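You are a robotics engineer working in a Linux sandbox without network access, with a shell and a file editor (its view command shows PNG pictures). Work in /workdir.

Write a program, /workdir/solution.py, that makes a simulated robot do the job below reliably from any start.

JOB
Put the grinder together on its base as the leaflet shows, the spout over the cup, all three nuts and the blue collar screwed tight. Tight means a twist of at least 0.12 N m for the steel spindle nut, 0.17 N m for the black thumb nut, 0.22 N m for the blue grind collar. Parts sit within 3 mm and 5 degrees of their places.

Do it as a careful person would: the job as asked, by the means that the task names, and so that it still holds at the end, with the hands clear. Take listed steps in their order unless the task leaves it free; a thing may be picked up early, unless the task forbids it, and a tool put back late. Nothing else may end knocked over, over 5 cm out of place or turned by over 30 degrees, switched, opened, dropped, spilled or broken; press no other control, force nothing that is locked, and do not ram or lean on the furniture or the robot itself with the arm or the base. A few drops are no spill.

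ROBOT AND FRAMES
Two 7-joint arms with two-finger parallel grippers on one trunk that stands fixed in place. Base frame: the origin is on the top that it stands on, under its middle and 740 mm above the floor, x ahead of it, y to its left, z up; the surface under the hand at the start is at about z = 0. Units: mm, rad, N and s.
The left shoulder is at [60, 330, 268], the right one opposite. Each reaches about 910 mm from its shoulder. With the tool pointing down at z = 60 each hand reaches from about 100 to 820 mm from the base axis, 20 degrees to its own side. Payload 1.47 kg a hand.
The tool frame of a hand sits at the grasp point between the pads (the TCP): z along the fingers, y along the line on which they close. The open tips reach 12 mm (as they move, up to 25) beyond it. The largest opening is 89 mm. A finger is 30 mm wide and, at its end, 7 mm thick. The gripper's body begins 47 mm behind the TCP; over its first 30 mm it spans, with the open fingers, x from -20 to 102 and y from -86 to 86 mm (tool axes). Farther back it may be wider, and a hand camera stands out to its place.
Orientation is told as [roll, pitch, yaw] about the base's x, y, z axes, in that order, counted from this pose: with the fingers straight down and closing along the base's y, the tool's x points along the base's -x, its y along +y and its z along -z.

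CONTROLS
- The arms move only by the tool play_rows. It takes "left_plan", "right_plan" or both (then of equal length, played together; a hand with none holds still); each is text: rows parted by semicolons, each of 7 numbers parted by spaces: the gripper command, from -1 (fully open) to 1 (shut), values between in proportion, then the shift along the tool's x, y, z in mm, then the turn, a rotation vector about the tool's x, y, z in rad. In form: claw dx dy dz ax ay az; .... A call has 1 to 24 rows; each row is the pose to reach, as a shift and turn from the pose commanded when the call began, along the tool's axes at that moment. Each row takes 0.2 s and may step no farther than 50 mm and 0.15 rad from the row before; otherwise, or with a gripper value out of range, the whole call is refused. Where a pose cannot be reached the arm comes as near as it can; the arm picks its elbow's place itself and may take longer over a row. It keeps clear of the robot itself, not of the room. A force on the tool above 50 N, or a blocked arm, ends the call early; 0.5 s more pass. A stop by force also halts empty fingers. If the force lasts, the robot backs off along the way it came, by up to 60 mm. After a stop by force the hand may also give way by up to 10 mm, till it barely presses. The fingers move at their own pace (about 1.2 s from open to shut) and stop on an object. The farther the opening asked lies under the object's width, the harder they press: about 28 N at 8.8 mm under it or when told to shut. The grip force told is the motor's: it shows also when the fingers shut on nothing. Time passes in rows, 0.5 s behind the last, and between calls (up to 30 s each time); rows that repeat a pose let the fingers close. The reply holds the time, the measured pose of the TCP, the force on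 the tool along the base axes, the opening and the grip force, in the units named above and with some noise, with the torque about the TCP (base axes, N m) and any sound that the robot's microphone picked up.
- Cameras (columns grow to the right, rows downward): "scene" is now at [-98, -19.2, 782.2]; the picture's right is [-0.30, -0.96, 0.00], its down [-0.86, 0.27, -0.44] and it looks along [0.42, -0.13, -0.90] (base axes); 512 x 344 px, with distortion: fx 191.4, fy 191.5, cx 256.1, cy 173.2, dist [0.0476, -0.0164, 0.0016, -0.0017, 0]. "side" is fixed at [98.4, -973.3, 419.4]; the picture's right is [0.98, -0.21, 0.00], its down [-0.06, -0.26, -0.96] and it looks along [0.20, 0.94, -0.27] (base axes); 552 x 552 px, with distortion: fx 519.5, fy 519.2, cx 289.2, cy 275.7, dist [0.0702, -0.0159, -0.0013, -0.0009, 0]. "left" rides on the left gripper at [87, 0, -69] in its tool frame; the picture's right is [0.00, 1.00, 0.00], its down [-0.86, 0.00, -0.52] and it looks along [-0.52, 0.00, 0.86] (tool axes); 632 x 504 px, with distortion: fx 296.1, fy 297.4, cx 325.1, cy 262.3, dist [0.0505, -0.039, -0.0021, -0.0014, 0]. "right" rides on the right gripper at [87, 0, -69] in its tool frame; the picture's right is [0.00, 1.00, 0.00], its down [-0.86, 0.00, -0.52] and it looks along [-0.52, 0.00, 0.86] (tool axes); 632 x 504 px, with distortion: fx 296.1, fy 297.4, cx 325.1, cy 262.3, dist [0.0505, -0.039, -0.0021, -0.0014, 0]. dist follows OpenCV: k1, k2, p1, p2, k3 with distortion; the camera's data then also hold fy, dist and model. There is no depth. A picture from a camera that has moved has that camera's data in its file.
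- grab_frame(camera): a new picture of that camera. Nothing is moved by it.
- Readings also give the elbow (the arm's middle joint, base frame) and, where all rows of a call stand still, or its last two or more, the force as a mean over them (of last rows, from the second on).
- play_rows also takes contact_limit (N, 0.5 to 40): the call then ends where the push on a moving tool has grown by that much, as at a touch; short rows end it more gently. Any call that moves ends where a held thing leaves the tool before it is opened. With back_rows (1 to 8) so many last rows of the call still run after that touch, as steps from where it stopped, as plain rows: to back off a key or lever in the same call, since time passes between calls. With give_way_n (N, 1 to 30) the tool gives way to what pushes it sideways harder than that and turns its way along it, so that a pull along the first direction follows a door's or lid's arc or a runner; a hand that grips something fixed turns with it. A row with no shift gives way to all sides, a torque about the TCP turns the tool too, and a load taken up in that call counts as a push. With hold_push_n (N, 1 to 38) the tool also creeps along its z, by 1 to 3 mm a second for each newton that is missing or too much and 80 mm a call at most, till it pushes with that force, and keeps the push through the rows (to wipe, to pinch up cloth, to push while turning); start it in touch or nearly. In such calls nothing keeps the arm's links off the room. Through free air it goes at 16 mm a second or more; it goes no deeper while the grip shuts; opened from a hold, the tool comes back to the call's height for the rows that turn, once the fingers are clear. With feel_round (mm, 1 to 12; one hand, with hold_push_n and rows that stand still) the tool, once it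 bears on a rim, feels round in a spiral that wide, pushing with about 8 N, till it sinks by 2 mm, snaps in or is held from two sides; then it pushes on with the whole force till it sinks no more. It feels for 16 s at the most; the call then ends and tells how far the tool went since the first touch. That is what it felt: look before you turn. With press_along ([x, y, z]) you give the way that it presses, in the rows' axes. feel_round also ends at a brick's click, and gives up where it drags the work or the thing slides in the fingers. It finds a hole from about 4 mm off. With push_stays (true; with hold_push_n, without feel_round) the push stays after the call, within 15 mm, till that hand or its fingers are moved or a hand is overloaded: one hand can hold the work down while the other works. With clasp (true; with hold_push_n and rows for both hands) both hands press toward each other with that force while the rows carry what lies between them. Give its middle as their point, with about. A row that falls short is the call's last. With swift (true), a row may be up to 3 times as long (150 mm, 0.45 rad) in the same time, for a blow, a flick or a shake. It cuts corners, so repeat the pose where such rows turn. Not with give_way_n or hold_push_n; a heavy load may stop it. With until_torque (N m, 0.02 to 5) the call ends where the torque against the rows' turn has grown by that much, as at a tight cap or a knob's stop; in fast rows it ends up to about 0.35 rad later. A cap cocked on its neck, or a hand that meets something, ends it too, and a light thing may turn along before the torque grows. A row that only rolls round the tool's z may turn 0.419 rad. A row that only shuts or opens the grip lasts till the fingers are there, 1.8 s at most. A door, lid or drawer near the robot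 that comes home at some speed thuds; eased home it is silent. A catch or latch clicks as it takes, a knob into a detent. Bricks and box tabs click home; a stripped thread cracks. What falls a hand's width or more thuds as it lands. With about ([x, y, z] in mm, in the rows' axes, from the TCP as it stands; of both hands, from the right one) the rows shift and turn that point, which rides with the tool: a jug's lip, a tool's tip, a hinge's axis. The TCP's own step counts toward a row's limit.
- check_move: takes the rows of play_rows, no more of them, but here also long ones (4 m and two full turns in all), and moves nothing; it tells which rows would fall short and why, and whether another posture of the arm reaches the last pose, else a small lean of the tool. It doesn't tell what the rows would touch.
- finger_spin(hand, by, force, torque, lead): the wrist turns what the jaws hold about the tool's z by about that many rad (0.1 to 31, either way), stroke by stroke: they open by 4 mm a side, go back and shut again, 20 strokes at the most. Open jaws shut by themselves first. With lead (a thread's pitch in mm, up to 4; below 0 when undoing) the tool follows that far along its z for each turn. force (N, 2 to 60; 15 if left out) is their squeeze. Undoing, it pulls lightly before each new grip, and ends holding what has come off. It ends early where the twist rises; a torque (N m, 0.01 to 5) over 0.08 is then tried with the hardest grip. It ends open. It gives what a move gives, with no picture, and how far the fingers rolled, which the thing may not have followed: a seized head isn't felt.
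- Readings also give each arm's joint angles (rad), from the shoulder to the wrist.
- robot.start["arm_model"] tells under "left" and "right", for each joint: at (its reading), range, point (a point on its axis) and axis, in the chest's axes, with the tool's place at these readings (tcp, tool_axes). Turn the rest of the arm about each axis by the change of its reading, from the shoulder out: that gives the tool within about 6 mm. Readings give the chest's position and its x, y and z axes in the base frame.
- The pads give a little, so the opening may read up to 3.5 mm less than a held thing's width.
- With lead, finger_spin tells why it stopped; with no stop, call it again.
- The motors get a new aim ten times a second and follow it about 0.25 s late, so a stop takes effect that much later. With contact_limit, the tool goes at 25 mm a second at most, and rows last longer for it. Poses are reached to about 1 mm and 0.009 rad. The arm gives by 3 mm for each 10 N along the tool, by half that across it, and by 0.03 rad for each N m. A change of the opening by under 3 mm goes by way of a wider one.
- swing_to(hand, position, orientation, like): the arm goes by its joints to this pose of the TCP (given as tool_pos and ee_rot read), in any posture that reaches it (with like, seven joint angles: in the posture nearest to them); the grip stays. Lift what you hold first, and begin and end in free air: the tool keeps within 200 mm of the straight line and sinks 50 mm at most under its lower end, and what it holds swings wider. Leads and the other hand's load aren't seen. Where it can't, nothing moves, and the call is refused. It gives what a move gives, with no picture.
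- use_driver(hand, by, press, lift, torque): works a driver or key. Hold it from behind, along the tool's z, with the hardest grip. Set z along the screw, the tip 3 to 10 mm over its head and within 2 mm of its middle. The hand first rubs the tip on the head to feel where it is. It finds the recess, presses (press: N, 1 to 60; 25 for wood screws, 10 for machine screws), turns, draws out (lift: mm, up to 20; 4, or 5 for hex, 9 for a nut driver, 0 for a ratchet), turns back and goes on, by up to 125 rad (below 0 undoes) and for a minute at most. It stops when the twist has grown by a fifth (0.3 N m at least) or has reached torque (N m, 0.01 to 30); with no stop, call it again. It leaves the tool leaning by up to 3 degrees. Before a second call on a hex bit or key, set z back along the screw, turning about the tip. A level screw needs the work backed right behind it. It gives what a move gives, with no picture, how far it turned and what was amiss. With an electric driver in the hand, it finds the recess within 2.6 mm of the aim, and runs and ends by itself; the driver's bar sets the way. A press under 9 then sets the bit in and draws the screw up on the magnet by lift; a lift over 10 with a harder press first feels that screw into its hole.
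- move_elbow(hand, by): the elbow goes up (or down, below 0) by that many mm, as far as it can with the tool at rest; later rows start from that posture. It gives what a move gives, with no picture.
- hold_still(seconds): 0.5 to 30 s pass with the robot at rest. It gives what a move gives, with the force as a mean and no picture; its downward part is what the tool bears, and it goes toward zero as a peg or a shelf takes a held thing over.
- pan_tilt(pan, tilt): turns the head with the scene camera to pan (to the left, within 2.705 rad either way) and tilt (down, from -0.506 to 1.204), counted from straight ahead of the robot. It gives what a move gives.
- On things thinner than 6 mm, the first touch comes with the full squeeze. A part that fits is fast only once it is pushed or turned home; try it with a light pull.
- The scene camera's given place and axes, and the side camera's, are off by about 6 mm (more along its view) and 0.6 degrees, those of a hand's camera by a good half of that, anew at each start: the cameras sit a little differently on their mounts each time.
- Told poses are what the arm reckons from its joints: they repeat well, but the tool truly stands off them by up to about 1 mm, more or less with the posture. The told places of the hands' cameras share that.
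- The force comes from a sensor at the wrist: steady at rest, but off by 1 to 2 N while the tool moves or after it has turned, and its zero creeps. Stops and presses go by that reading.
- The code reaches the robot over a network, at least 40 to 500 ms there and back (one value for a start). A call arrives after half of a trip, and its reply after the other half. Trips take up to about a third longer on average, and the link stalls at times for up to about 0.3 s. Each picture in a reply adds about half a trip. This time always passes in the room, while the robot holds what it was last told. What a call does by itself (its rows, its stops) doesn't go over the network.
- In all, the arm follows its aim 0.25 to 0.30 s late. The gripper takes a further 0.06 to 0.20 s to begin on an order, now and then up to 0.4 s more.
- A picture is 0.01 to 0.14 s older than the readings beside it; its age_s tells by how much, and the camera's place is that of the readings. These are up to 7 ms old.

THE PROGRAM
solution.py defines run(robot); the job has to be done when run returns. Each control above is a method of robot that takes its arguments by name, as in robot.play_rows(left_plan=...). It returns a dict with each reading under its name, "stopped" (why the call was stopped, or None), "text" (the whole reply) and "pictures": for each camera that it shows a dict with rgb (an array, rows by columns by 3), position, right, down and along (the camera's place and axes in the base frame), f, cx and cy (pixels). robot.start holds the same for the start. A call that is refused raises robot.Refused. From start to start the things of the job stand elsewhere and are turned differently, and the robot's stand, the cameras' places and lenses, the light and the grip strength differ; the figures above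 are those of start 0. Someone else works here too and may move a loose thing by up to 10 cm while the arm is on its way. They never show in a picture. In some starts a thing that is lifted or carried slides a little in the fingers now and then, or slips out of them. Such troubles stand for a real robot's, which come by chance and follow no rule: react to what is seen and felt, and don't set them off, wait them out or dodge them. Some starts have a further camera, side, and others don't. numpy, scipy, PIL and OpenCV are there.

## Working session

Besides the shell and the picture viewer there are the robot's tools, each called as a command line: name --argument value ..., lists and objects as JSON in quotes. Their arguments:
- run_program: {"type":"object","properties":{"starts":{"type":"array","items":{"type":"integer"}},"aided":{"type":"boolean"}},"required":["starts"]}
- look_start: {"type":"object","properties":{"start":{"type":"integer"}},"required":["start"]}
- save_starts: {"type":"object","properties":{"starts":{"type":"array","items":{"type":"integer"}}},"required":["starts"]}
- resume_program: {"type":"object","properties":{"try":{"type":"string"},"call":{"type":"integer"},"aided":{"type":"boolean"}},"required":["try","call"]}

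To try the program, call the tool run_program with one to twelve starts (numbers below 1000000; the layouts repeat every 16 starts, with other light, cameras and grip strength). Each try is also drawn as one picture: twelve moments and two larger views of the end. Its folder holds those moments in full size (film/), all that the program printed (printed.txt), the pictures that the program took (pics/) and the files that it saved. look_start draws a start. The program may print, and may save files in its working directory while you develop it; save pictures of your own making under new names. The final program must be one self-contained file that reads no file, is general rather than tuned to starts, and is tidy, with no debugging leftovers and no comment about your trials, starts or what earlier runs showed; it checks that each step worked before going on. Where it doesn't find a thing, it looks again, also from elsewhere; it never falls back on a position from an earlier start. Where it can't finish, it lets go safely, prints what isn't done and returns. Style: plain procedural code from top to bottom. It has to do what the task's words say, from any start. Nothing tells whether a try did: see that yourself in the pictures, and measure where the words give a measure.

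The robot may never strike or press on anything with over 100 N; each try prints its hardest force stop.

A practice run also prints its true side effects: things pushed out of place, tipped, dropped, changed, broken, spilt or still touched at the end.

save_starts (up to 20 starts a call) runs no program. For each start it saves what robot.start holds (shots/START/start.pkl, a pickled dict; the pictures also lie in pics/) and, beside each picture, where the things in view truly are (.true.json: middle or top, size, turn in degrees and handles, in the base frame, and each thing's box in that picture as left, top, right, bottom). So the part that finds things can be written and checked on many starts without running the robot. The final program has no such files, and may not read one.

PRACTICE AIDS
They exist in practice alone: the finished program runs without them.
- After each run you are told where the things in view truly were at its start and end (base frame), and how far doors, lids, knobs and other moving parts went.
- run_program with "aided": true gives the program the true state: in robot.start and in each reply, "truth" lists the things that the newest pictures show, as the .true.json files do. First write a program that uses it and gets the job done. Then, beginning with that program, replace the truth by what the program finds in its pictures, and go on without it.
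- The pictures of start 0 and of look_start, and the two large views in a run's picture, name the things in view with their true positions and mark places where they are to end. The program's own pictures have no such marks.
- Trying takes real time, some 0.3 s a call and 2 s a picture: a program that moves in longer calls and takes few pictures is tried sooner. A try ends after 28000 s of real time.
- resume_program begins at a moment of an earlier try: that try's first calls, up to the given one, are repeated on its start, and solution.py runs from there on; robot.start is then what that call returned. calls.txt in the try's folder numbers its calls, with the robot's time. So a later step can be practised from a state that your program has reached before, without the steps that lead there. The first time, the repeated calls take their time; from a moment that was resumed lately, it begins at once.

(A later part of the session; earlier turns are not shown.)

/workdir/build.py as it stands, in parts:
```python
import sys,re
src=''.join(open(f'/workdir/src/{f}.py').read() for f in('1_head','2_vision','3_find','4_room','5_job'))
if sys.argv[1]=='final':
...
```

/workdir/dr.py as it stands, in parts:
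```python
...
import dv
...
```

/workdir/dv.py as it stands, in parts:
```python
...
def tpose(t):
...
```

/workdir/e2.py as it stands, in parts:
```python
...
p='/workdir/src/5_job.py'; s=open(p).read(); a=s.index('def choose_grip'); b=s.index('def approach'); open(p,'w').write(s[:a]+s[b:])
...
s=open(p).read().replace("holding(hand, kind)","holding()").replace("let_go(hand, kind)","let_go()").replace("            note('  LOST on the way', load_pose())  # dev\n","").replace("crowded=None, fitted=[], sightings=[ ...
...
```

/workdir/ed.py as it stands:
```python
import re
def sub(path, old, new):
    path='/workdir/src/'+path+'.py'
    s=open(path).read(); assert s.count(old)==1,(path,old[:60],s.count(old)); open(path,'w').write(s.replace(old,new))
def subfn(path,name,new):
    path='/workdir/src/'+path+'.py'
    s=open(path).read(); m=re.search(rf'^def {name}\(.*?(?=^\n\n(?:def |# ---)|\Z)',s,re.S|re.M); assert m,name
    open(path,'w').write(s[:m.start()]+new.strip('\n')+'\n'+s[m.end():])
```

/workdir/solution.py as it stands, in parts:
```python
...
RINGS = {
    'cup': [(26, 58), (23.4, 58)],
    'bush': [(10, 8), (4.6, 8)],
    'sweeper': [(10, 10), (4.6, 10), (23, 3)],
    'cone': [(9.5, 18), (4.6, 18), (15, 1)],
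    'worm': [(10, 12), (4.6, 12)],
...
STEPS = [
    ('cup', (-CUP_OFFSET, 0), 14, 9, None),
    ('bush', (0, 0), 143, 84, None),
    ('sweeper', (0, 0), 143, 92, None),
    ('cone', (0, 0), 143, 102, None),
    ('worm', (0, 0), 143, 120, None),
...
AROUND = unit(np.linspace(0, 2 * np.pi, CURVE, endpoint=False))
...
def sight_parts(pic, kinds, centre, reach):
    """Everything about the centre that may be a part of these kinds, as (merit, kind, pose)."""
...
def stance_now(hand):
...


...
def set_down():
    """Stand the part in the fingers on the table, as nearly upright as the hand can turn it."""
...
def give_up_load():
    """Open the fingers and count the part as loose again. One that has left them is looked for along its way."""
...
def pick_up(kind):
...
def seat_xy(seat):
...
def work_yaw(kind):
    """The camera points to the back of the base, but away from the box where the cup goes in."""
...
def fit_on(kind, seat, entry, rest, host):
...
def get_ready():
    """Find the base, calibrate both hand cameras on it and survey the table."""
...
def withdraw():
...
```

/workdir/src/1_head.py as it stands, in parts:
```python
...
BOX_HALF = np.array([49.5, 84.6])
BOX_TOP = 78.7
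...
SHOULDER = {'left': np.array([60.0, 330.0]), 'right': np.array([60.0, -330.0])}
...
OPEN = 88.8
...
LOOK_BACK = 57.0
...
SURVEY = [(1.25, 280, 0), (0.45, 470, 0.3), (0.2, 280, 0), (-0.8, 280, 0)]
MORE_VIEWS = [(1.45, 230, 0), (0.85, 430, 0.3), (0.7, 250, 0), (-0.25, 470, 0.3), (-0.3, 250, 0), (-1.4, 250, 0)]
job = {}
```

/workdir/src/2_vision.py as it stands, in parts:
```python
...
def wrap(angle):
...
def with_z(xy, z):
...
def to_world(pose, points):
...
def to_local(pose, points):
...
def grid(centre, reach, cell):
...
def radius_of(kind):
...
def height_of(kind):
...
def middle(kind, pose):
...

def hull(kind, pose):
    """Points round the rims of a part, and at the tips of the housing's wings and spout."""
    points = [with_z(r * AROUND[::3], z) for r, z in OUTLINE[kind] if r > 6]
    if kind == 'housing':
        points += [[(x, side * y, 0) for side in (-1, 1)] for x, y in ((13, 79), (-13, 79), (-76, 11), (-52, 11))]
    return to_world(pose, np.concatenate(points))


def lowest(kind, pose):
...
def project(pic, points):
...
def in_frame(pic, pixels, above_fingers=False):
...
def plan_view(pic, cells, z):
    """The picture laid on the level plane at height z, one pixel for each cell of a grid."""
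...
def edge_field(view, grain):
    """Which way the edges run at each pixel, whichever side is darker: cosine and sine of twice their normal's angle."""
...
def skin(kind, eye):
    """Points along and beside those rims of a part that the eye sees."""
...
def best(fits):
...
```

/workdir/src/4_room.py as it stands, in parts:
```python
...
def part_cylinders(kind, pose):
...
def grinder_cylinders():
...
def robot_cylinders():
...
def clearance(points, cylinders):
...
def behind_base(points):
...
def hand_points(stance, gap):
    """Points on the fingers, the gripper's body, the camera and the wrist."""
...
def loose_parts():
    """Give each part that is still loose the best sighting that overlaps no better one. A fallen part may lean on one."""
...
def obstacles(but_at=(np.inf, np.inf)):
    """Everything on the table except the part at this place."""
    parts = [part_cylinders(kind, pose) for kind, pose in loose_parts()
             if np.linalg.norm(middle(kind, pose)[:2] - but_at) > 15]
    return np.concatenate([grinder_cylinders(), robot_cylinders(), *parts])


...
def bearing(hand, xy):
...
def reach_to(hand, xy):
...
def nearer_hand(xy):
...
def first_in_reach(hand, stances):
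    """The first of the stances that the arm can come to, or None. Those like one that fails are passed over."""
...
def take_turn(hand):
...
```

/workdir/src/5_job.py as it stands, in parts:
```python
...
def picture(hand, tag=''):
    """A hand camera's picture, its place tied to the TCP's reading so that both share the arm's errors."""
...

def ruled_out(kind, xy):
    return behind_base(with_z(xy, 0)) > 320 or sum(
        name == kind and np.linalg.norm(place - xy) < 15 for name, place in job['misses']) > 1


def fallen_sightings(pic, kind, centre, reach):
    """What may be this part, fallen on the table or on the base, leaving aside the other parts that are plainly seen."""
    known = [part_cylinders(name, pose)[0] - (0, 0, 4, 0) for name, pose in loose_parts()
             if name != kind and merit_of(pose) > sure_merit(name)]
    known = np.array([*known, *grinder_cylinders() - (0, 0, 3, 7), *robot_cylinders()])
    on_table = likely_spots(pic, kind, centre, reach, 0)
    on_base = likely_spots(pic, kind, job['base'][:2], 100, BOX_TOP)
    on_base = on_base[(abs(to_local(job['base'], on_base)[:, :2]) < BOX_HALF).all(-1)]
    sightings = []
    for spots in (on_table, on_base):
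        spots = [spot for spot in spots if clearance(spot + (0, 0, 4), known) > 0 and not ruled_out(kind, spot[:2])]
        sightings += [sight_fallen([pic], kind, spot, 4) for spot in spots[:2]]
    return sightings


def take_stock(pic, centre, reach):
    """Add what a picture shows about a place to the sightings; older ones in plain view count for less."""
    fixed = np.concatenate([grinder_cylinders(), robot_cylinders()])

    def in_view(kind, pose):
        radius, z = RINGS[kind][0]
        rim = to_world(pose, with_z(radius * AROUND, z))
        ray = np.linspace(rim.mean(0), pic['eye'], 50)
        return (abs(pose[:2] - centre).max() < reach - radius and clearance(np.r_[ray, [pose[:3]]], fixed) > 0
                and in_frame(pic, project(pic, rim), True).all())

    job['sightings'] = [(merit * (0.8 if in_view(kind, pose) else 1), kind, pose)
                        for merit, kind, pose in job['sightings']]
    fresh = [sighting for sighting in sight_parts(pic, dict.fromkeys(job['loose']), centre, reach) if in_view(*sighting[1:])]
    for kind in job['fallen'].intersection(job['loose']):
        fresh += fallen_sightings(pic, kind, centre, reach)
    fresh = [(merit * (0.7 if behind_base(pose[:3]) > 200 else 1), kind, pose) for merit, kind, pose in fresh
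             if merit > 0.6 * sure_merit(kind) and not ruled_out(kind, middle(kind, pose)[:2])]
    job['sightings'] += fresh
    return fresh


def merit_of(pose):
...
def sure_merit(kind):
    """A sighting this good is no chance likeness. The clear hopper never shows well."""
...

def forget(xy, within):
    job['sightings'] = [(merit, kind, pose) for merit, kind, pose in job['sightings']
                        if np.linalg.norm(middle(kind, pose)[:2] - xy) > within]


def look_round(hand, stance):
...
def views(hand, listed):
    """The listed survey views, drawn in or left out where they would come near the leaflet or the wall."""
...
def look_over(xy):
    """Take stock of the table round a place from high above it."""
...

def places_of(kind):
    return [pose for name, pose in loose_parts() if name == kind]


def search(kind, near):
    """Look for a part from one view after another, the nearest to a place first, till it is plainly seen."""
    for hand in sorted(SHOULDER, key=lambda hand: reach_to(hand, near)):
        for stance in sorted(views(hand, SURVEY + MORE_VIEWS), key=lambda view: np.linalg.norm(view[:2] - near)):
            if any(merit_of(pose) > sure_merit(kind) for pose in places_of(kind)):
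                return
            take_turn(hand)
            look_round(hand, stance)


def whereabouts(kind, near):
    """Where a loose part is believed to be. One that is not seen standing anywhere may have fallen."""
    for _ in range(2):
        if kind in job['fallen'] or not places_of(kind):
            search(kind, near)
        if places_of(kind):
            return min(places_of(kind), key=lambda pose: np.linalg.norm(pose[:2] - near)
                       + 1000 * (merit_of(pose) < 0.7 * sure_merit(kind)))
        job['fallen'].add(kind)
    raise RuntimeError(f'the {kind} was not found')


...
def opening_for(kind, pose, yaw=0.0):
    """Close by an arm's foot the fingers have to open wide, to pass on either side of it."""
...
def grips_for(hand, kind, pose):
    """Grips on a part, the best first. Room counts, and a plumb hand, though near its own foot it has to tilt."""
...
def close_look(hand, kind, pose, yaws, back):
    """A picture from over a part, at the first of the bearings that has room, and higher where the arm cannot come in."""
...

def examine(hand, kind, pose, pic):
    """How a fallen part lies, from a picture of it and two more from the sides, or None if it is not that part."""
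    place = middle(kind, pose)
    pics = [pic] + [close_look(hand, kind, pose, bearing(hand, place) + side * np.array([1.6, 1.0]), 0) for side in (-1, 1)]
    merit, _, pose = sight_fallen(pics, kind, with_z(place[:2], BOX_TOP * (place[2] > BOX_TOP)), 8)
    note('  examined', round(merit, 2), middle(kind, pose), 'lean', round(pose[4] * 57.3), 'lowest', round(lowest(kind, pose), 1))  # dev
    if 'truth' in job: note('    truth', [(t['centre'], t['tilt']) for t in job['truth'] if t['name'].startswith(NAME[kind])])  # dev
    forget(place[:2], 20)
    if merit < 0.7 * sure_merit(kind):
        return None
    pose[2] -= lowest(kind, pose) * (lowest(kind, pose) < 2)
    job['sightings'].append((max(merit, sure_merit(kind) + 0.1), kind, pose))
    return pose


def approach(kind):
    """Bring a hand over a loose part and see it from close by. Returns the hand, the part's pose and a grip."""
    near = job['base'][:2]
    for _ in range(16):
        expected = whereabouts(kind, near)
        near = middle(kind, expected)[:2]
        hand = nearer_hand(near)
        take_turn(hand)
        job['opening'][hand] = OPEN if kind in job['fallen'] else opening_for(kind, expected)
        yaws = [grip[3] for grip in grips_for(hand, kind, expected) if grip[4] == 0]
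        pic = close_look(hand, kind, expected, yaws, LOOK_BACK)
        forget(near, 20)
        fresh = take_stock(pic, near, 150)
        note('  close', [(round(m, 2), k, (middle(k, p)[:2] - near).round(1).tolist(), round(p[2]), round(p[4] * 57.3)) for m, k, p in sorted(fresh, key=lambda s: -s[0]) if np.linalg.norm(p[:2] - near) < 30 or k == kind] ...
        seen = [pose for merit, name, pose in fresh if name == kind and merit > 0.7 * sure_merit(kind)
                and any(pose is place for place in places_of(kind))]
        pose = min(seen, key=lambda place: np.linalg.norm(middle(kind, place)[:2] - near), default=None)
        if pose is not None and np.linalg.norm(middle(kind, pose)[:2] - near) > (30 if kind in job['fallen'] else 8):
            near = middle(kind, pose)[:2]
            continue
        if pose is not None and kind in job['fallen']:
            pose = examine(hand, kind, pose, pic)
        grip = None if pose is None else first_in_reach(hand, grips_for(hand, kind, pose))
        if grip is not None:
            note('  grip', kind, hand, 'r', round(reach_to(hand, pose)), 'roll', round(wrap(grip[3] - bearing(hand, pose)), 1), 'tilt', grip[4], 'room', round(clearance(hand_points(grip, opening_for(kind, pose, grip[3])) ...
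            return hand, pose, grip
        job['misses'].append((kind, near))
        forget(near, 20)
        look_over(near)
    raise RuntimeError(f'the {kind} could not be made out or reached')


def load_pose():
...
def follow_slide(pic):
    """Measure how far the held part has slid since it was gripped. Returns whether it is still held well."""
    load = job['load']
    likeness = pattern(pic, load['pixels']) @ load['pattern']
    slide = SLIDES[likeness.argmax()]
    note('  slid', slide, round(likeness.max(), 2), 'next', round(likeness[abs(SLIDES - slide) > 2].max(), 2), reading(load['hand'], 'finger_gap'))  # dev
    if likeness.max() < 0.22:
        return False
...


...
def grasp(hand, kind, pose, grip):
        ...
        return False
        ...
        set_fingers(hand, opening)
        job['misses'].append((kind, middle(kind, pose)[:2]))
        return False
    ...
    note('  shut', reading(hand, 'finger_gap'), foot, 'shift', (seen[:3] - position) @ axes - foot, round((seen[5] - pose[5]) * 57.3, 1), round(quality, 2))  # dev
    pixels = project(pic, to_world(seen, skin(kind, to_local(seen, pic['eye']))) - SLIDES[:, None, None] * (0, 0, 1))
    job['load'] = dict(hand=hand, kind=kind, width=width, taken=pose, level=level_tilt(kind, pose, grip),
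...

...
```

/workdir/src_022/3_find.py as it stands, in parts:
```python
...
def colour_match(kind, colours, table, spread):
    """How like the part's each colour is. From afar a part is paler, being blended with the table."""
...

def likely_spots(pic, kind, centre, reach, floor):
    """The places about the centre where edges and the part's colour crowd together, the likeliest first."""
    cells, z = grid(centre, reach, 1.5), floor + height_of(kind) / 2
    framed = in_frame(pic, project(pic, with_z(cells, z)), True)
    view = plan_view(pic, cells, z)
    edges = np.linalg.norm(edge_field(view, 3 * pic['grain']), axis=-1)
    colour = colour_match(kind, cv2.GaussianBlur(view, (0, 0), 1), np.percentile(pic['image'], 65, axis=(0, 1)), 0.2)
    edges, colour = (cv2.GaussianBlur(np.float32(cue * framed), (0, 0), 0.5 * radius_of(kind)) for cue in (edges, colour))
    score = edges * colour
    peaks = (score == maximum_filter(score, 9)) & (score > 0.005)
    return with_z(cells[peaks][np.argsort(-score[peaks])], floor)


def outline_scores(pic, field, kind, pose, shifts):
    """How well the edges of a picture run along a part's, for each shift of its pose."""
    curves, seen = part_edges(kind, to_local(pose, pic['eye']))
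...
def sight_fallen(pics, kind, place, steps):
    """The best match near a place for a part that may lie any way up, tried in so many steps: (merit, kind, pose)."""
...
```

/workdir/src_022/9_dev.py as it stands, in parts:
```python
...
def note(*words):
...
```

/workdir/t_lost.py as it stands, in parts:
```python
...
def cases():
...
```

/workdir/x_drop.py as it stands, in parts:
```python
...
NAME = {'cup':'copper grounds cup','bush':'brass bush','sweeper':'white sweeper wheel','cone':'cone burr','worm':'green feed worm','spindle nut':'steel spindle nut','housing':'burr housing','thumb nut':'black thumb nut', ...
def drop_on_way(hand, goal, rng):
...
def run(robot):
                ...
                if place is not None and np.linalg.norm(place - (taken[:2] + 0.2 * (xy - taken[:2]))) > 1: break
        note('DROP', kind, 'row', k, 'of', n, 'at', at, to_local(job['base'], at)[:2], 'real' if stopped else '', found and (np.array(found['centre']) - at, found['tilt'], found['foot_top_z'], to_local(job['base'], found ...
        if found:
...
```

View /workdir/v/a.png

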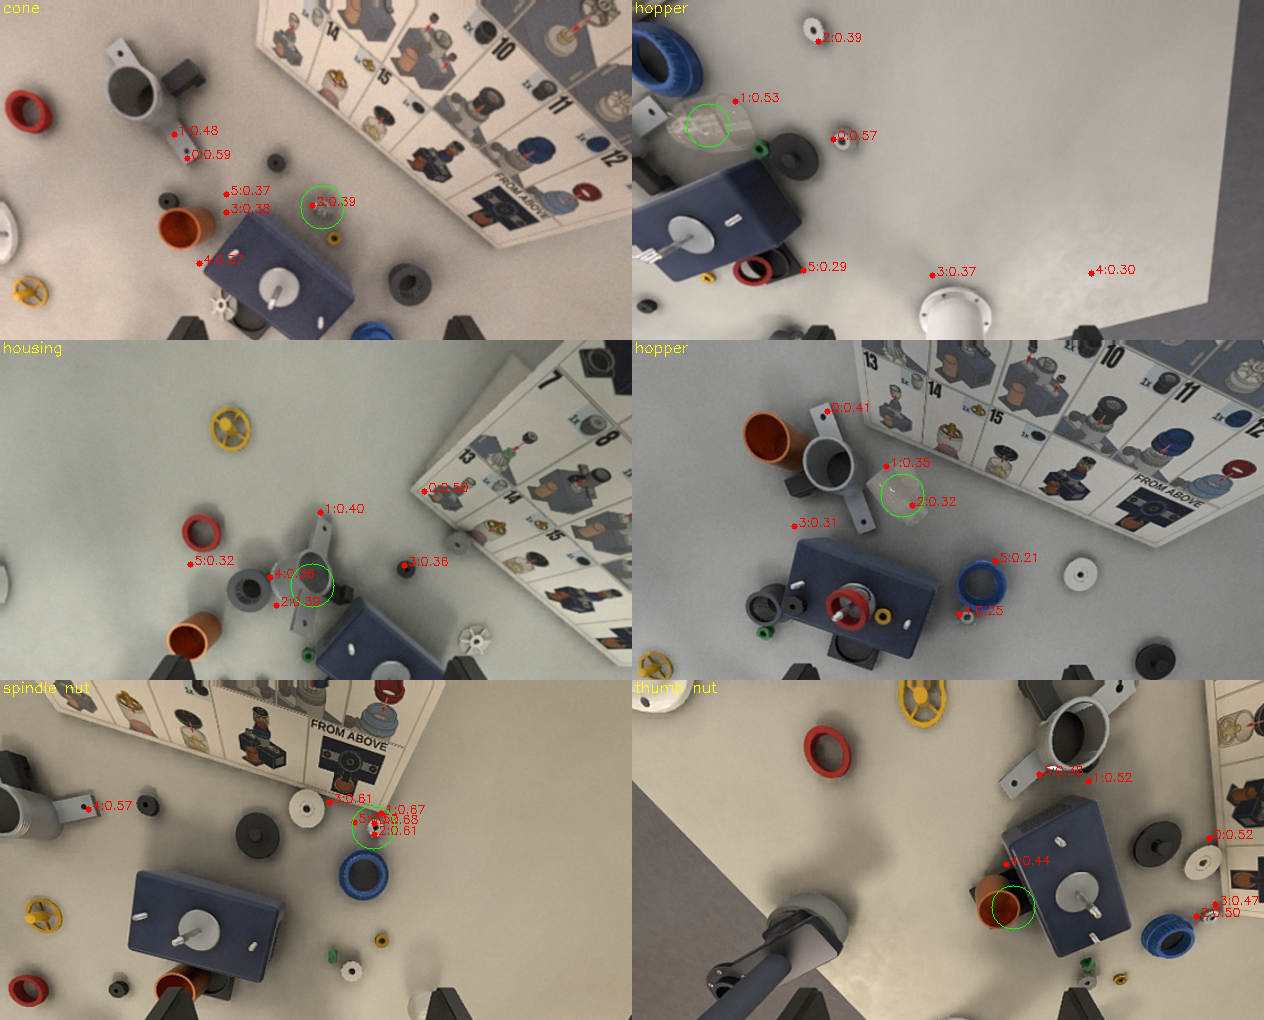

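```bash
cd /workdir; cat > t_lost4.py <<'E'
from t_lost import *
import collections
def spots2(pic,kind,centre,reach,floor,iso,g,sig):
    cells, z = grid(centre, reach, 1.5), floor + height_of(kind) / 2
    framed = in_frame(pic, project(pic, with_z(cells, z)), True)
    view = plan_view(pic, cells, z)
    table=np.percentile(pic['image'], 65, axis=(0, 1))
    field = edge_field(view, g * table.mean()/100)*framed[...,None]
    colour = colour_match(kind, cv2.GaussianBlur(view, (0, 0), 1), table, 0.2)*framed
    blur=lambda c,k=.5: cv2.GaussianBlur(np.float32(c), (0, 0), k * radius_of(kind))
    edges=blur(np.linalg.norm(field,axis=-1),sig)-iso*np.linalg.norm(blur(field,sig),axis=-1)
    score = edges * blur(colour)
    peaks = (score == maximum_filter(score, 9)) & (score > 0.002)
    o=np.argsort(-score[peaks])
    return cells[peaks][o][:120],score[peaks][o][:120]
modes=[(0,5,.5),(0,12,.5),(0,25,.5),(.7,5,.5),(.7,12,.5),(.7,25,.5),(.7,12,.65),(.7,50,.5)]
tot=[]
for path,pic,kind,t,c,others in cases():
    if c[2]>78 or t['tilt']<20: continue
    centre=pic['eye'][:2] + 0.4 * pic['eye'][2] * pic['axes'][:2, 2]
    K=[]
    for o in job['truth']:
        if o['name'] in KIND and np.linalg.norm(np.array(o['centre'])-c)>3:
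            k=KIND[o['name']]
            K.append(part_cylinders(k,tpose(o)) if o['tilt']<10 and o['foot_top_z'][0]<3 else [np.r_[o['centre'][:2],max(o['size'])/2,o['foot_top_z'][1]]])
    known=np.concatenate([*K,grinder_cylinders(),robot_cylinders()]); out=[]
    if clearance(np.linspace(c,pic['eye'],60),known)<0 or behind_base(c)>205: continue
    for mode in modes:
        S,sc=spots2(pic,kind,centre,440,0,*mode)
        ok=[clearance(np.linspace(with_z(s,height_of(kind)/2),pic['eye'],60),known)>3 and behind_base(with_z(s,0))<205 and s[0]>0 and reach_to(nearer_hand(s),s)<750 for s in S]
        S,sc=S[ok],sc[ok]
        d=np.linalg.norm(np.array(S).reshape(-1,2)-c[:2],axis=1); k=np.flatnonzero(d<.6*radius_of(kind)+6)
        out.append(int(k[0]) if len(k) else 99)
    tot.append(out)
    if max(out)>0: print(path[9:-11].ljust(14),kind.ljust(12),t['tilt'],out,round(pic['grain'],1))
tot=np.array(tot); print(len(tot),(tot<1).sum(0),(tot<2).sum(0),(tot<4).sum(0))
E
python3 t_lost4.py
```

```text
start1/s098    ring         180 [99, 0, 0, 1, 0, 0, 0, 0] 3.6
start1/s099    ring         180 [1, 0, 0, 0, 0, 0, 0, 0] 3.7
start10/s026   cup          90 [0, 0, 0, 99, 0, 0, 0, 0] 2.4
start10/s136   hopper       69 [99, 99, 99, 99, 99, 99, 99, 99] 2.2
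start10/s137   hopper       69 [99, 99, 99, 99, 99, 99, 99, 99] 2.2
start10/s145   guard        95 [99, 99, 99, 99, 99, 99, 99, 99] 2.2
start10/s146   guard        95 [99, 99, 99, 99, 99, 99, 99, 99] 2.4
start10/s151   lid          180 [99, 99, 99, 99, 99, 1, 0, 1] 2.2
start10/s152   lid          180 [99, 99, 99, 1, 1, 1, 0, 0] 2.0
start12/s035   sweeper      29 [0, 0, 99, 0, 0, 99, 0, 99] 4.6
start12/s040   cone         119 [99, 99, 5, 4, 0, 1, 3, 0] 5.0
start12/s041   cone         119 [99, 99, 1, 2, 0, 1, 1, 1] 4.7
start12/s086   collar       180 [0, 0, 0, 0, 0, 0, 99, 99] 4.6
start12/s102   hopper       90 [0, 0, 0, 99, 99, 99, 99, 99] 4.2
start12/s103   hopper       90 [1, 0, 0, 4, 1, 0, 0, 99] 4.5
start13/s069   thumb nut    90 [1, 0, 0, 0, 0, 0, 0, 0] 5.1
start13/s084   ring         82 [0, 0, 0, 0, 0, 0, 0, 1] 3.0
start13/s095   seal         22 [99, 99, 99, 99, 99, 99, 99, 99] 3.0
start13/s096   seal         22 [99, 99, 99, 99, 99, 99, 99, 99] 3.0
start13/s104   hopper       91 [1, 1, 0, 99, 99, 99, 1, 99] 2.4
start13/s105   hopper       91 [0, 0, 99, 99, 99, 99, 99, 99] 2.8
start14/s067   cone         119 [99, 99, 99, 6, 3, 99, 2, 99] 3.7
start14/s091   housing      130 [99, 99, 99, 99, 99, 99, 99, 9] 3.6
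start14/s092   housing      130 [99, 99, 99, 99, 99, 99, 99, 5] 3.7
start14/s109   ring         180 [99, 0, 0, 0, 0, 0, 0, 0] 3.5
start14/s127   hopper       180 [99, 99, 99, 0, 99, 99, 99, 99] 3.3
start14/s128   hopper       180 [99, 99, 99, 99, 99, 99, 99, 99] 3.5
start2/s021    cup          90 [0, 0, 0, 0, 0, 0, 0, 1] 3.7
start2/s022    cup          90 [0, 0, 0, 0, 1, 1, 0, 1] 4.1
start2/s101    hopper       69 [3, 2, 3, 1, 99, 99, 99, 3] 4.2
start2/s102    hopper       69 [0, 0, 1, 5, 4, 5, 3, 6] 4.1
start3/s061    housing      76 [4, 2, 2, 0, 0, 0, 0, 0] 4.1
start3/s062    housing      76 [99, 0, 1, 3, 2, 1, 0, 1] 4.1
start4/s093    ring         82 [99, 99, 99, 99, 99, 99, 99, 99] 5.4
start5/s089    ring         180 [99, 0, 0, 99, 0, 0, 99, 0] 3.7
start5/s090    ring         180 [1, 1, 1, 0, 0, 0, 0, 1] 3.7
start5/s131    hopper       69 [6, 99, 99, 2, 99, 99, 99, 99] 3.7
start5/s132    hopper       69 [5, 99, 99, 4, 99, 99, 99, 99] 3.7
start6/s045    sweeper      180 [1, 0, 0, 2, 0, 0, 0, 0] 3.0
start6/s046    sweeper      180 [1, 1, 0, 0, 0, 0, 0, 0] 3.0
start6/s086    spindle nut  180 [7, 0, 0, 0, 0, 0, 0, 0] 3.0
start6/s087    spindle nut  180 [99, 0, 0, 0, 0, 0, 0, 0] 3.0
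start6/s098    thumb nut    90 [0, 99, 99, 1, 1, 1, 1, 99] 5.4
start6/s099    thumb nut    90 [99, 99, 99, 0, 0, 1, 1, 99] 3.2
start6/s105    thumb nut    90 [99, 99, 99, 99, 99, 99, 99, 99] 3.0
81 [46 55 53 51 55 52 55 49] [53 58 57 55 59 60 59 56] [54 60 59 59 61 60 62 57]
```

```bash
cd /workdir; cat > e24.py <<'E'
from ed import *
subfn('3_find','likely_spots','''
def likely_spots(pic, kind, centre, reach, floor):
    """The places about the centre where the part's colour and bent edges crowd together, the likeliest first."""
    def blurred(cue):
        return cv2.GaussianBlur(np.float32(cue), (0, 0), 0.6 * radius_of(kind))

    cells, z = grid(centre, reach, 1.5), floor + height_of(kind) / 2
    framed = in_frame(pic, project(pic, with_z(cells, z)), True)
    view, table = plan_view(pic, cells, z), np.percentile(pic['image'], 65, axis=(0, 1))
    field = edge_field(view, 0.1 * table.mean()) * framed[..., None]
    score = blurred(np.linalg.norm(field, axis=-1)) - 0.7 * np.linalg.norm(blurred(field), axis=-1)
    score *= blurred(colour_match(kind, cv2.GaussianBlur(view, (0, 0), 1), table, 0.2) * framed)
    peaks = (score == maximum_filter(score, 9)) & (score > 0.01)
    return with_z(cells[peaks][np.argsort(-score[peaks])], floor)
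''')
sub('2_vision','''def hull(kind, pose):''','''def apart(kind, pose, xy):
    return np.linalg.norm(middle(kind, pose)[:2] - xy)


def hull(kind, pose):''')
sub('4_room','''    parts = [part_cylinders(kind, pose) for kind, pose in loose_parts()
             if np.linalg.norm(middle(kind, pose)[:2] - but_at) > 15]
''','''    parts = [part_cylinders(kind, pose) for kind, pose in loose_parts() if apart(kind, pose, but_at) > 15]
''')
subfn('5_job','ruled_out','''
def trust(kind, xy):
    """What a sighting counts for at a place: less by the leaflet and where it came to nothing, none out of reach."""
    behind = behind_base(with_z(xy, 0))
    if behind > 320 or xy[0] < -20 or reach_to(nearer_hand(xy), xy) > 780:
        return 0
    doubts = [share for name, place, share in job['misses'] if name == kind and np.linalg.norm(place - xy) < 15]
    return np.prod(doubts) * (0.7 if behind > 200 else 1)
''')
subfn('5_job','fallen_sightings','''
def fallen_sightings(pic, kind, centre, reach):
    """What may be this part, fallen on the table or on the base, where nothing else is known to be in the picture."""
    known = [part_cylinders(name, pose) for name, pose in loose_parts()
             if name != kind and merit_of(pose) > 0.8 * sure_merit(name)]
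    known = np.concatenate([*known, grinder_cylinders() - (0, 0, 3, 3), robot_cylinders()])

    def open_to_view(spot):
        ray = np.linspace(spot + (0, 0, 4), pic['eye'], 80)
        return behind_base(spot) < 203 and trust(kind, spot[:2]) > 0.3 and clearance(ray, known) > 3

    on_table = likely_spots(pic, kind, centre, reach, 0)
    on_base = likely_spots(pic, kind, job['base'][:2], 100, BOX_TOP)
    on_base = on_base[(abs(to_local(job['base'], on_base)[:, :2]) < BOX_HALF).all(-1)]
    spots = [*filter(open_to_view, on_table)][:3] + [*filter(open_to_view, on_base)][:1]
    sightings = [sight_fallen([pic], kind, spot, 4) for spot in spots]
    return [sighting for sighting, spot in zip(sightings, spots) if open_to_view(with_z(middle(*sighting[1:])[:2], spot[2]))]
''')
sub('5_job','''    fresh = [(merit * (0.7 if behind_base(pose[:3]) > 200 else 1), kind, pose) for merit, kind, pose in fresh
             if merit > 0.6 * sure_merit(kind) and not ruled_out(kind, middle(kind, pose)[:2])]
''','''    fresh = [(merit * trust(kind, middle(kind, pose)[:2]), kind, pose) for merit, kind, pose in fresh]
    fresh = [(merit, kind, pose) for merit, kind, pose in fresh if merit > 0.55 * sure_merit(kind)]
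''')
subfn('5_job','forget','''
def forget(xy, within):
    job['sightings'] = [(merit, kind, pose) for merit, kind, pose in job['sightings'] if apart(kind, pose, xy) > within]
''')
subfn('5_job','places_of','''
def places_of(kind, share=0.0):
    """The poses of the loose parts of a kind that were seen with this share of a sure merit."""
    return [pose for name, pose in loose_parts() if name == kind and merit_of(pose) > share * sure_merit(kind)]
''')
subfn('5_job','search','''
def search(kind, near):
    """Look for a part from one view after another, the nearest to a place first, till it is fairly seen."""
    for hand in sorted(SHOULDER, key=lambda hand: reach_to(hand, near)):
        for stance in sorted(views(hand, SURVEY + MORE_VIEWS), key=lambda view: np.linalg.norm(view[:2] - near)):
            if places_of(kind, 0.8):
                return
            take_turn(hand)
            look_round(hand, stance)
''')
subfn('5_job','whereabouts','''
def whereabouts(kind, near):
    """Where a loose part is believed to be. One that is not seen standing anywhere may have fallen."""
    for _ in range(2):
        if kind in job['fallen'] or not places_of(kind):
            search(kind, near)
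        if places_of(kind):
            return min(places_of(kind, 0.7) or places_of(kind), key=lambda pose: apart(kind, pose, near))
        job['fallen'].add(kind)
    raise RuntimeError(f'the {kind} was not found')
''')
subfn('5_job','examine','''
def examine(hand, kind, pose, pic):
    """How a fallen part lies, from a picture of it and two more from the sides, or None if it is not that part."""
    place = middle(kind, pose)
    pics = [pic] + [close_look(hand, kind, pose, bearing(hand, place) + side * np.array([1.6, 1.0]), 0) for side in (-1, 1)]
    merit, _, pose = sight_fallen(pics, kind, with_z(place[:2], BOX_TOP * (place[2] > BOX_TOP)), 8)
    note('  examined', round(merit, 2), middle(kind, pose), 'lean', round(pose[4] * 57.3), 'lowest', round(lowest(kind, pose), 1))  # dev
    if 'truth' in job: note('    truth', [(t['centre'], t['tilt']) for t in job['truth'] if t['name'].startswith(NAME[kind])])  # dev
    rivals = [merit_of(other) for name, other in loose_parts() if name != kind and apart(name, other, place[:2]) < 12]
    if merit < max([0.8 * sure_merit(kind), *rivals]):
        return None
    forget(place[:2], 20)
    pose[2] -= lowest(kind, pose) * (lowest(kind, pose) < 2)
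    job['sightings'].append((max(merit, sure_merit(kind) + 0.1), kind, pose))
    return pose
''')
subfn('5_job','approach','''
def approach(kind):
    """Bring a hand over a loose part and see it from close by. Returns the hand, the part's pose and a grip."""
    near = job['base'][:2]
    for _ in range(20):
        pose = whereabouts(kind, near)
        near = middle(kind, pose)[:2]
        hand = nearer_hand(near)
        take_turn(hand)
        job['opening'][hand] = OPEN if kind in job['fallen'] else opening_for(kind, pose)
        pic = close_look(hand, kind, pose, [grip[3] for grip in grips_for(hand, kind, pose) if grip[4] == 0], LOOK_BACK)
        forget(near, 20)
        fresh = take_stock(pic, near, 150)
        note('  close', near, [(round(m, 2), k, (middle(k, p)[:2] - near).round(1).tolist(), round(p[2]), round(p[4] * 57.3)) for m, k, p in sorted(fresh, key=lambda s: -s[0]) if np.linalg.norm(p[:2] - near) < 30 or k == kind][:4])  # dev
        if kind in job['fallen']:
            seen = [(place, merit) for merit, name, place in fresh if name == kind and apart(kind, place, near) < 35]
            pose = examine(hand, kind, best([(pose, 0), *seen])[0], pic)
        else:
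            seen = [place for place in places_of(kind, 0.7) if any(place is sighting[2] for sighting in fresh)]
            pose = min(seen, key=lambda place: apart(kind, place, near), default=None)
            if pose is not None and apart(kind, pose, near) > 8:
                near = middle(kind, pose)[:2]
                continue
        grip = None if pose is None else first_in_reach(hand, grips_for(hand, kind, pose))
        if grip is not None:
            note('  grip', kind, hand, 'r', round(reach_to(hand, pose)), 'roll', round(wrap(grip[3] - bearing(hand, pose)), 1), 'tilt', grip[4], 'room', round(clearance(hand_points(grip, opening_for(kind, pose, grip[3])), obstacles(middle(kind, pose)[:2]))))  # dev
            return hand, pose, grip
        job['misses'].append((kind, near, 0.6))
        forget(near, 20)
        look_over(near)
    raise RuntimeError(f'the {kind} could not be made out or reached')
''')
sub('5_job',"job['misses'].append((kind, middle(kind, pose)[:2]))","job['misses'].append((kind, middle(kind, pose)[:2], 0.85))")
sub('5_job',"likeness.max() < 0.22","likeness.max() < 0.13")
sub('5_job','''    pixels = project(pic, to_world(seen, skin(''','''    shift = (seen[:3] - position) @ axes - foot
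    foot[0] += shift[0] * (1.6 < abs(shift[0]) < 4)
    pixels = project(pic, to_world(seen, skin(''')
E
python3 e24.py; grep -n "ruled_out" src/*.py; python3 build.py 15; cat mock.py | head -70
```

```text
1641 lines
import sys,os,pickle,time,numpy as np
from tru import truth
src=open('solution.py').read()
def trial(s,verbose):
    g={}; exec(src,g); globals().update({k:g[k] for k in('unit','upright','wrap','turn','Rotation','GRIP','tip_length')})
    import dv,t_lay
    d=pickle.load(open(f'shots/{s}/start.pkl','rb')); x,y,a=t_lay.BASE[s%16]; base=upright((x,y),0,np.radians(a))
    parts=[[dv.KIND[t['name']],dv.tpose(t)] for t in truth(s) if t['name'] in dv.KIND]
    class R:
        Refused=type('Refused',(Exception,),{}); start=d
        def __init__(S): S.st={k:v for k,v in d.items() if k!='pictures'}; S.st['text']=''; S.held=None; S.pics=0
        def pose(S,h): return np.array(S.st[h+'_tool_pos'],float),Rotation.from_euler('xyz',S.st[h+'_ee_rot']).as_matrix()*(-1,1,-1)
        def put(S,h,p,A,j7=None):
            o=g['stance_now'](h); S.st[h+'_tool_pos']=p; S.st[h+'_ee_rot']=Rotation.from_matrix(A*(-1,1,-1)).as_euler('xyz'); g['job']['readings']=S.st; n=g['stance_now'](h)
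            q=list(S.st[h+'_joint angles']); q[6]=j7 if j7 is not None else q[6]-g['INWARD'][h]*wrap(n[3]-g['bearing'](h,n)-o[3]+g['bearing'](h,o)); S.st[h+'_joint angles']=q
            if abs(q[6])>3.2: print('   J7',q[6])
            if g['near_wall'](g['hand_points'](n,60)): print('   WALL',n)
        def play_rows(S,**k):
            h='left' if 'left_plan' in k else 'right'; rows=np.array([[float(v) for v in r.split()] for r in k[h+'_plan'].split(';')]); p,A=S.pose(h); assert len(rows)<=24
            st=np.diff(np.r_[np.zeros((1,7)),rows],axis=0); assert np.linalg.norm(st[:,1:4],axis=1).max()<50
            last=np.eye(3)
            for r in rows:
                assert Rotation.from_matrix(last.T@turn(r[4:])).magnitude()<(.15 if rows[:,1:6].any() else .419); last=turn(r[4:]); S.put(h,p+A@r[1:4],A@last)
            gap=(1-rows[-1,0])*44.4; p,A=S.pose(h); S.st['clock']+=.2*len(rows)+.7; S.st['stopped']='torque' if 'until_torque' in k else None
            if gap<1 and not S.held:
                c=min(parts,key=lambda c:np.linalg.norm(c[1][:3]-p)); S.held=(c,(c[1][:3]-p)@A,h,c[1][5]-g['stance_now'](h)[3])
            if S.held and S.held[2]==h:
                S.held[0][1]=upright(p+A@S.held[1],(p+A@S.held[1])[2],S.held[3]+g['stance_now'](h)[3])
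                if gap>1: S.held=None
                else: gap=GRIP[S.held[0][0]][0]
            S.st[h+'_finger_gap']=gap; S.st[h+'_torque']=[0,0,.3*(gap>1 and rows[-1,0]==1)]; return dict(S.st)
        def hold_still(S,**k): return dict(S.st)
        def finger_spin(S,**k): S.held=None; return dict(S.st,stopped='x')
        def check_move(S,**k): return dict(text='ok')
        def swing_to(S,hand,position,orientation,like):
            S.put(hand,np.array(position),Rotation.from_euler('xyz',orientation).as_matrix()*(-1,1,-1),like[6]); S.st[hand+'_joint angles']=like; S.st['clock']+=3; return dict(S.st)
        def grab_frame(S,camera):
            p,A=S.pose(camera); S.pics+=1
            return dict(text='',pictures={camera:dict(d['pictures'][camera],position=p+A@[87,0,-69],right=A[:,1],down=A@[-.856,0,-.517],along=A@[-.517,0,.856])})
    real=g['sight_base']; g['sight_base']=lambda pic,c,r: real(pic,c,r) if r==600 else (1,base)
    g['fit']=lambda pics,m,start,*a:(np.r_[base,start[6:]] if m in(g['box_edges'],g['bare_base_edges']) else start,.8)
    g['sight_parts']=lambda pic,kinds,c,r,*a:[(.7,k,p*[1,1,0,1,1,1]) for k,p in parts if k in kinds and p[2]<5]
    g['pattern']=lambda pic,px:np.ones((len(px),1))*(1-abs(g['SLIDES'][:len(px),None])*(len(px)>1)*.01); g['keep']=lambda*a:0; log=[]; g['note']=lambda*w:(log.append(w),verbose and print(f"[{g['job']['readings']['clock']:.0f}]",*w)); r=R(); t=time.time(); g['run'](r)
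    print(s,'clock',round(r.st['clock']),'pics',r.pics,'cpu',round(time.time()-t,1),'base',[(w[1].round(2),((w[2]-base)*[1,1,1,1,1,57.3])[[0,1,5]].round()) for w in log if w[0]=='scene base'],'stock',[len(w[1]) for w in log if w[0]=='stock'])
    print('    ',[(w[1],w[4],w[6],w[8],w[10]) for w in log if w[0]=='  grip' and (w[8] or w[10]<12)])
for s in sys.argv[2:]: trial(int(s),int(sys.argv[1]))
```

```bash
cd /workdir; cat > e25.py <<'E'
from ed import *
subfn('5_job','take_stock','''
def remember(sightings):
    """Weigh new sightings by their places and keep those that still count. Returns these."""
    weighed = [(merit * trust(kind, middle(kind, pose)[:2]), kind, pose) for merit, kind, pose in sightings]
    kept = [(merit, kind, pose) for merit, kind, pose in weighed if merit > 0.55 * sure_merit(kind)]
    job['sightings'] += kept
    return kept


def take_stock(pic, centre, reach):
    """Add what a picture shows about a place to the sightings; older ones in plain view count for less."""
    fixed = np.concatenate([grinder_cylinders(), robot_cylinders()])

    def in_view(kind, pose):
        radius, z = RINGS[kind][0]
        rim = to_world(pose, with_z(radius * AROUND, z))
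        ray = np.linspace(rim.mean(0), pic['eye'], 50)
        return (abs(pose[:2] - centre).max() < reach - radius and clearance(np.r_[ray, [pose[:3]]], fixed) > 0
                and in_frame(pic, project(pic, rim), True).all())

    job['sightings'] = [(merit * (0.8 if in_view(kind, pose) else 1), kind, pose)
                        for merit, kind, pose in job['sightings']]
    standing = sight_parts(pic, dict.fromkeys(job['loose']), centre, reach)
    fresh = remember([(merit, kind, pose) for merit, kind, pose in standing if in_view(kind, pose)])
    for kind in job['fallen'].intersection(job['loose']):
        fresh += remember(fallen_sightings(pic, kind, centre, reach))
    return fresh
''')
E
python3 e25.py; python3 build.py 15; timeout 500 python3 mock.py 0 0 2 14 2>&1 | tail -12; rm -f replies.txt notes.txt
python3 - <<'E'
s=open('/workdir/x_drop.py').read().split('def run(robot)')[0]
s+='''
def truth_of(kind):
    return [(np.round(t['centre']), t['tilt'], np.round(to_local(job['base'], t['centre'])[:2])) for t in job['truth'] if t['name'].startswith(NAME[kind])]

_keep = keep
def keep(tag, hand, raw):
    _keep(tag, hand, raw)
    if tag == 'survey' and job.get('dropped'): note('   view', stance_now(hand), truth_of(job['dropped']))
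    pickle.dump(job['sightings'], open(f"q{job['shots']:03d}.pkl", 'wb'))

def run(robot):
    job.update(robot=robot, readings=robot.start, base=None, load=None, fitted=[], sightings=[], misses=[], fallen=set(),
               loose=[step[0] for step in STEPS], opening=dict.fromkeys(SHOULDER, OPEN), mount={hand: np.zeros(6) for hand in SHOULDER})
    job['failed grips'] = []
    get_ready()
    rng = np.random.default_rng(int(job['base'][0] * 1000))
    building = True
    for kind, seat, entry, rest, host in STEPS:
        note('PART', kind)
        job['dropped'] = None
        try:
            hand = pick_up(kind)
            goal = np.array([*seat_xy(seat if kind != 'cup' else (-57, 0)), 215, work_yaw(kind), 0])
            k, n, at, stopped = drop_on_way(hand, goal, rng)
            note('DROP', kind, 'row', k, 'of', n, 'at', at, to_local(job['base'], at)[:2], 'real' if stopped else '')
            job['dropped'] = kind
            t0 = job['readings']['clock']
            give_up_load()
            first = truth_of(kind)
            pick_up(kind)
            note('RECOVERED', kind, first, round(job['readings']['clock'] - t0))
            print('recovered', kind, [f[1] for f in first], round(job['readings']['clock'] - t0))
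            job['dropped'] = None
            if building:
                fit_on(kind, seat, entry, rest, host)
            else:
                set_down()
                job['loose'].remove(kind)
                job['loose'].append(kind)
        except (RuntimeError, robot.Refused) as e:
            note('FAILED', kind, e); print('FAILED', kind, e)
            building = False
            job['fallen'].discard(kind)
            if job['load']: set_down()
    withdraw()
'''
open('/workdir/x_drop2.py','w').write(s)
E
python3 build.py 15; cat x_drop2.py >> solution.py; python3 -c "compile(open('/workdir/solution.py').read(),'s','exec')"
```

```text
1647 lines
the thumb nut bears a twist of 0.30 N m
the collar bears a twist of 0.30 N m
the grinder is put together
2 clock 444 pics 123 cpu 10.3 base [(0.55, array([-2.,  6.,  0.]))] stock [14]
     [('bush', 198, -0.4, -0.15, 14), ('sweeper', 199, 0.6, -0.15, 22), ('lid', 151, 0.2, -0.3, 61)]
the spindle nut bears a twist of 0.30 N m
the thumb nut bears a twist of 0.30 N m
the thumb nut bears a twist of 0.30 N m
the collar bears a twist of 0.30 N m
the grinder is put together
14 clock 474 pics 127 cpu 9.6 base [(0.63, array([-17.,  -4.,  -1.]))] stock [14]
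     [('bush', 73, 0.0, -0.6, 14), ('worm', 103, -0.4, -0.45, 14), ('spindle nut', 186, -0.6, -0.15, 46)]
1647 lines
```

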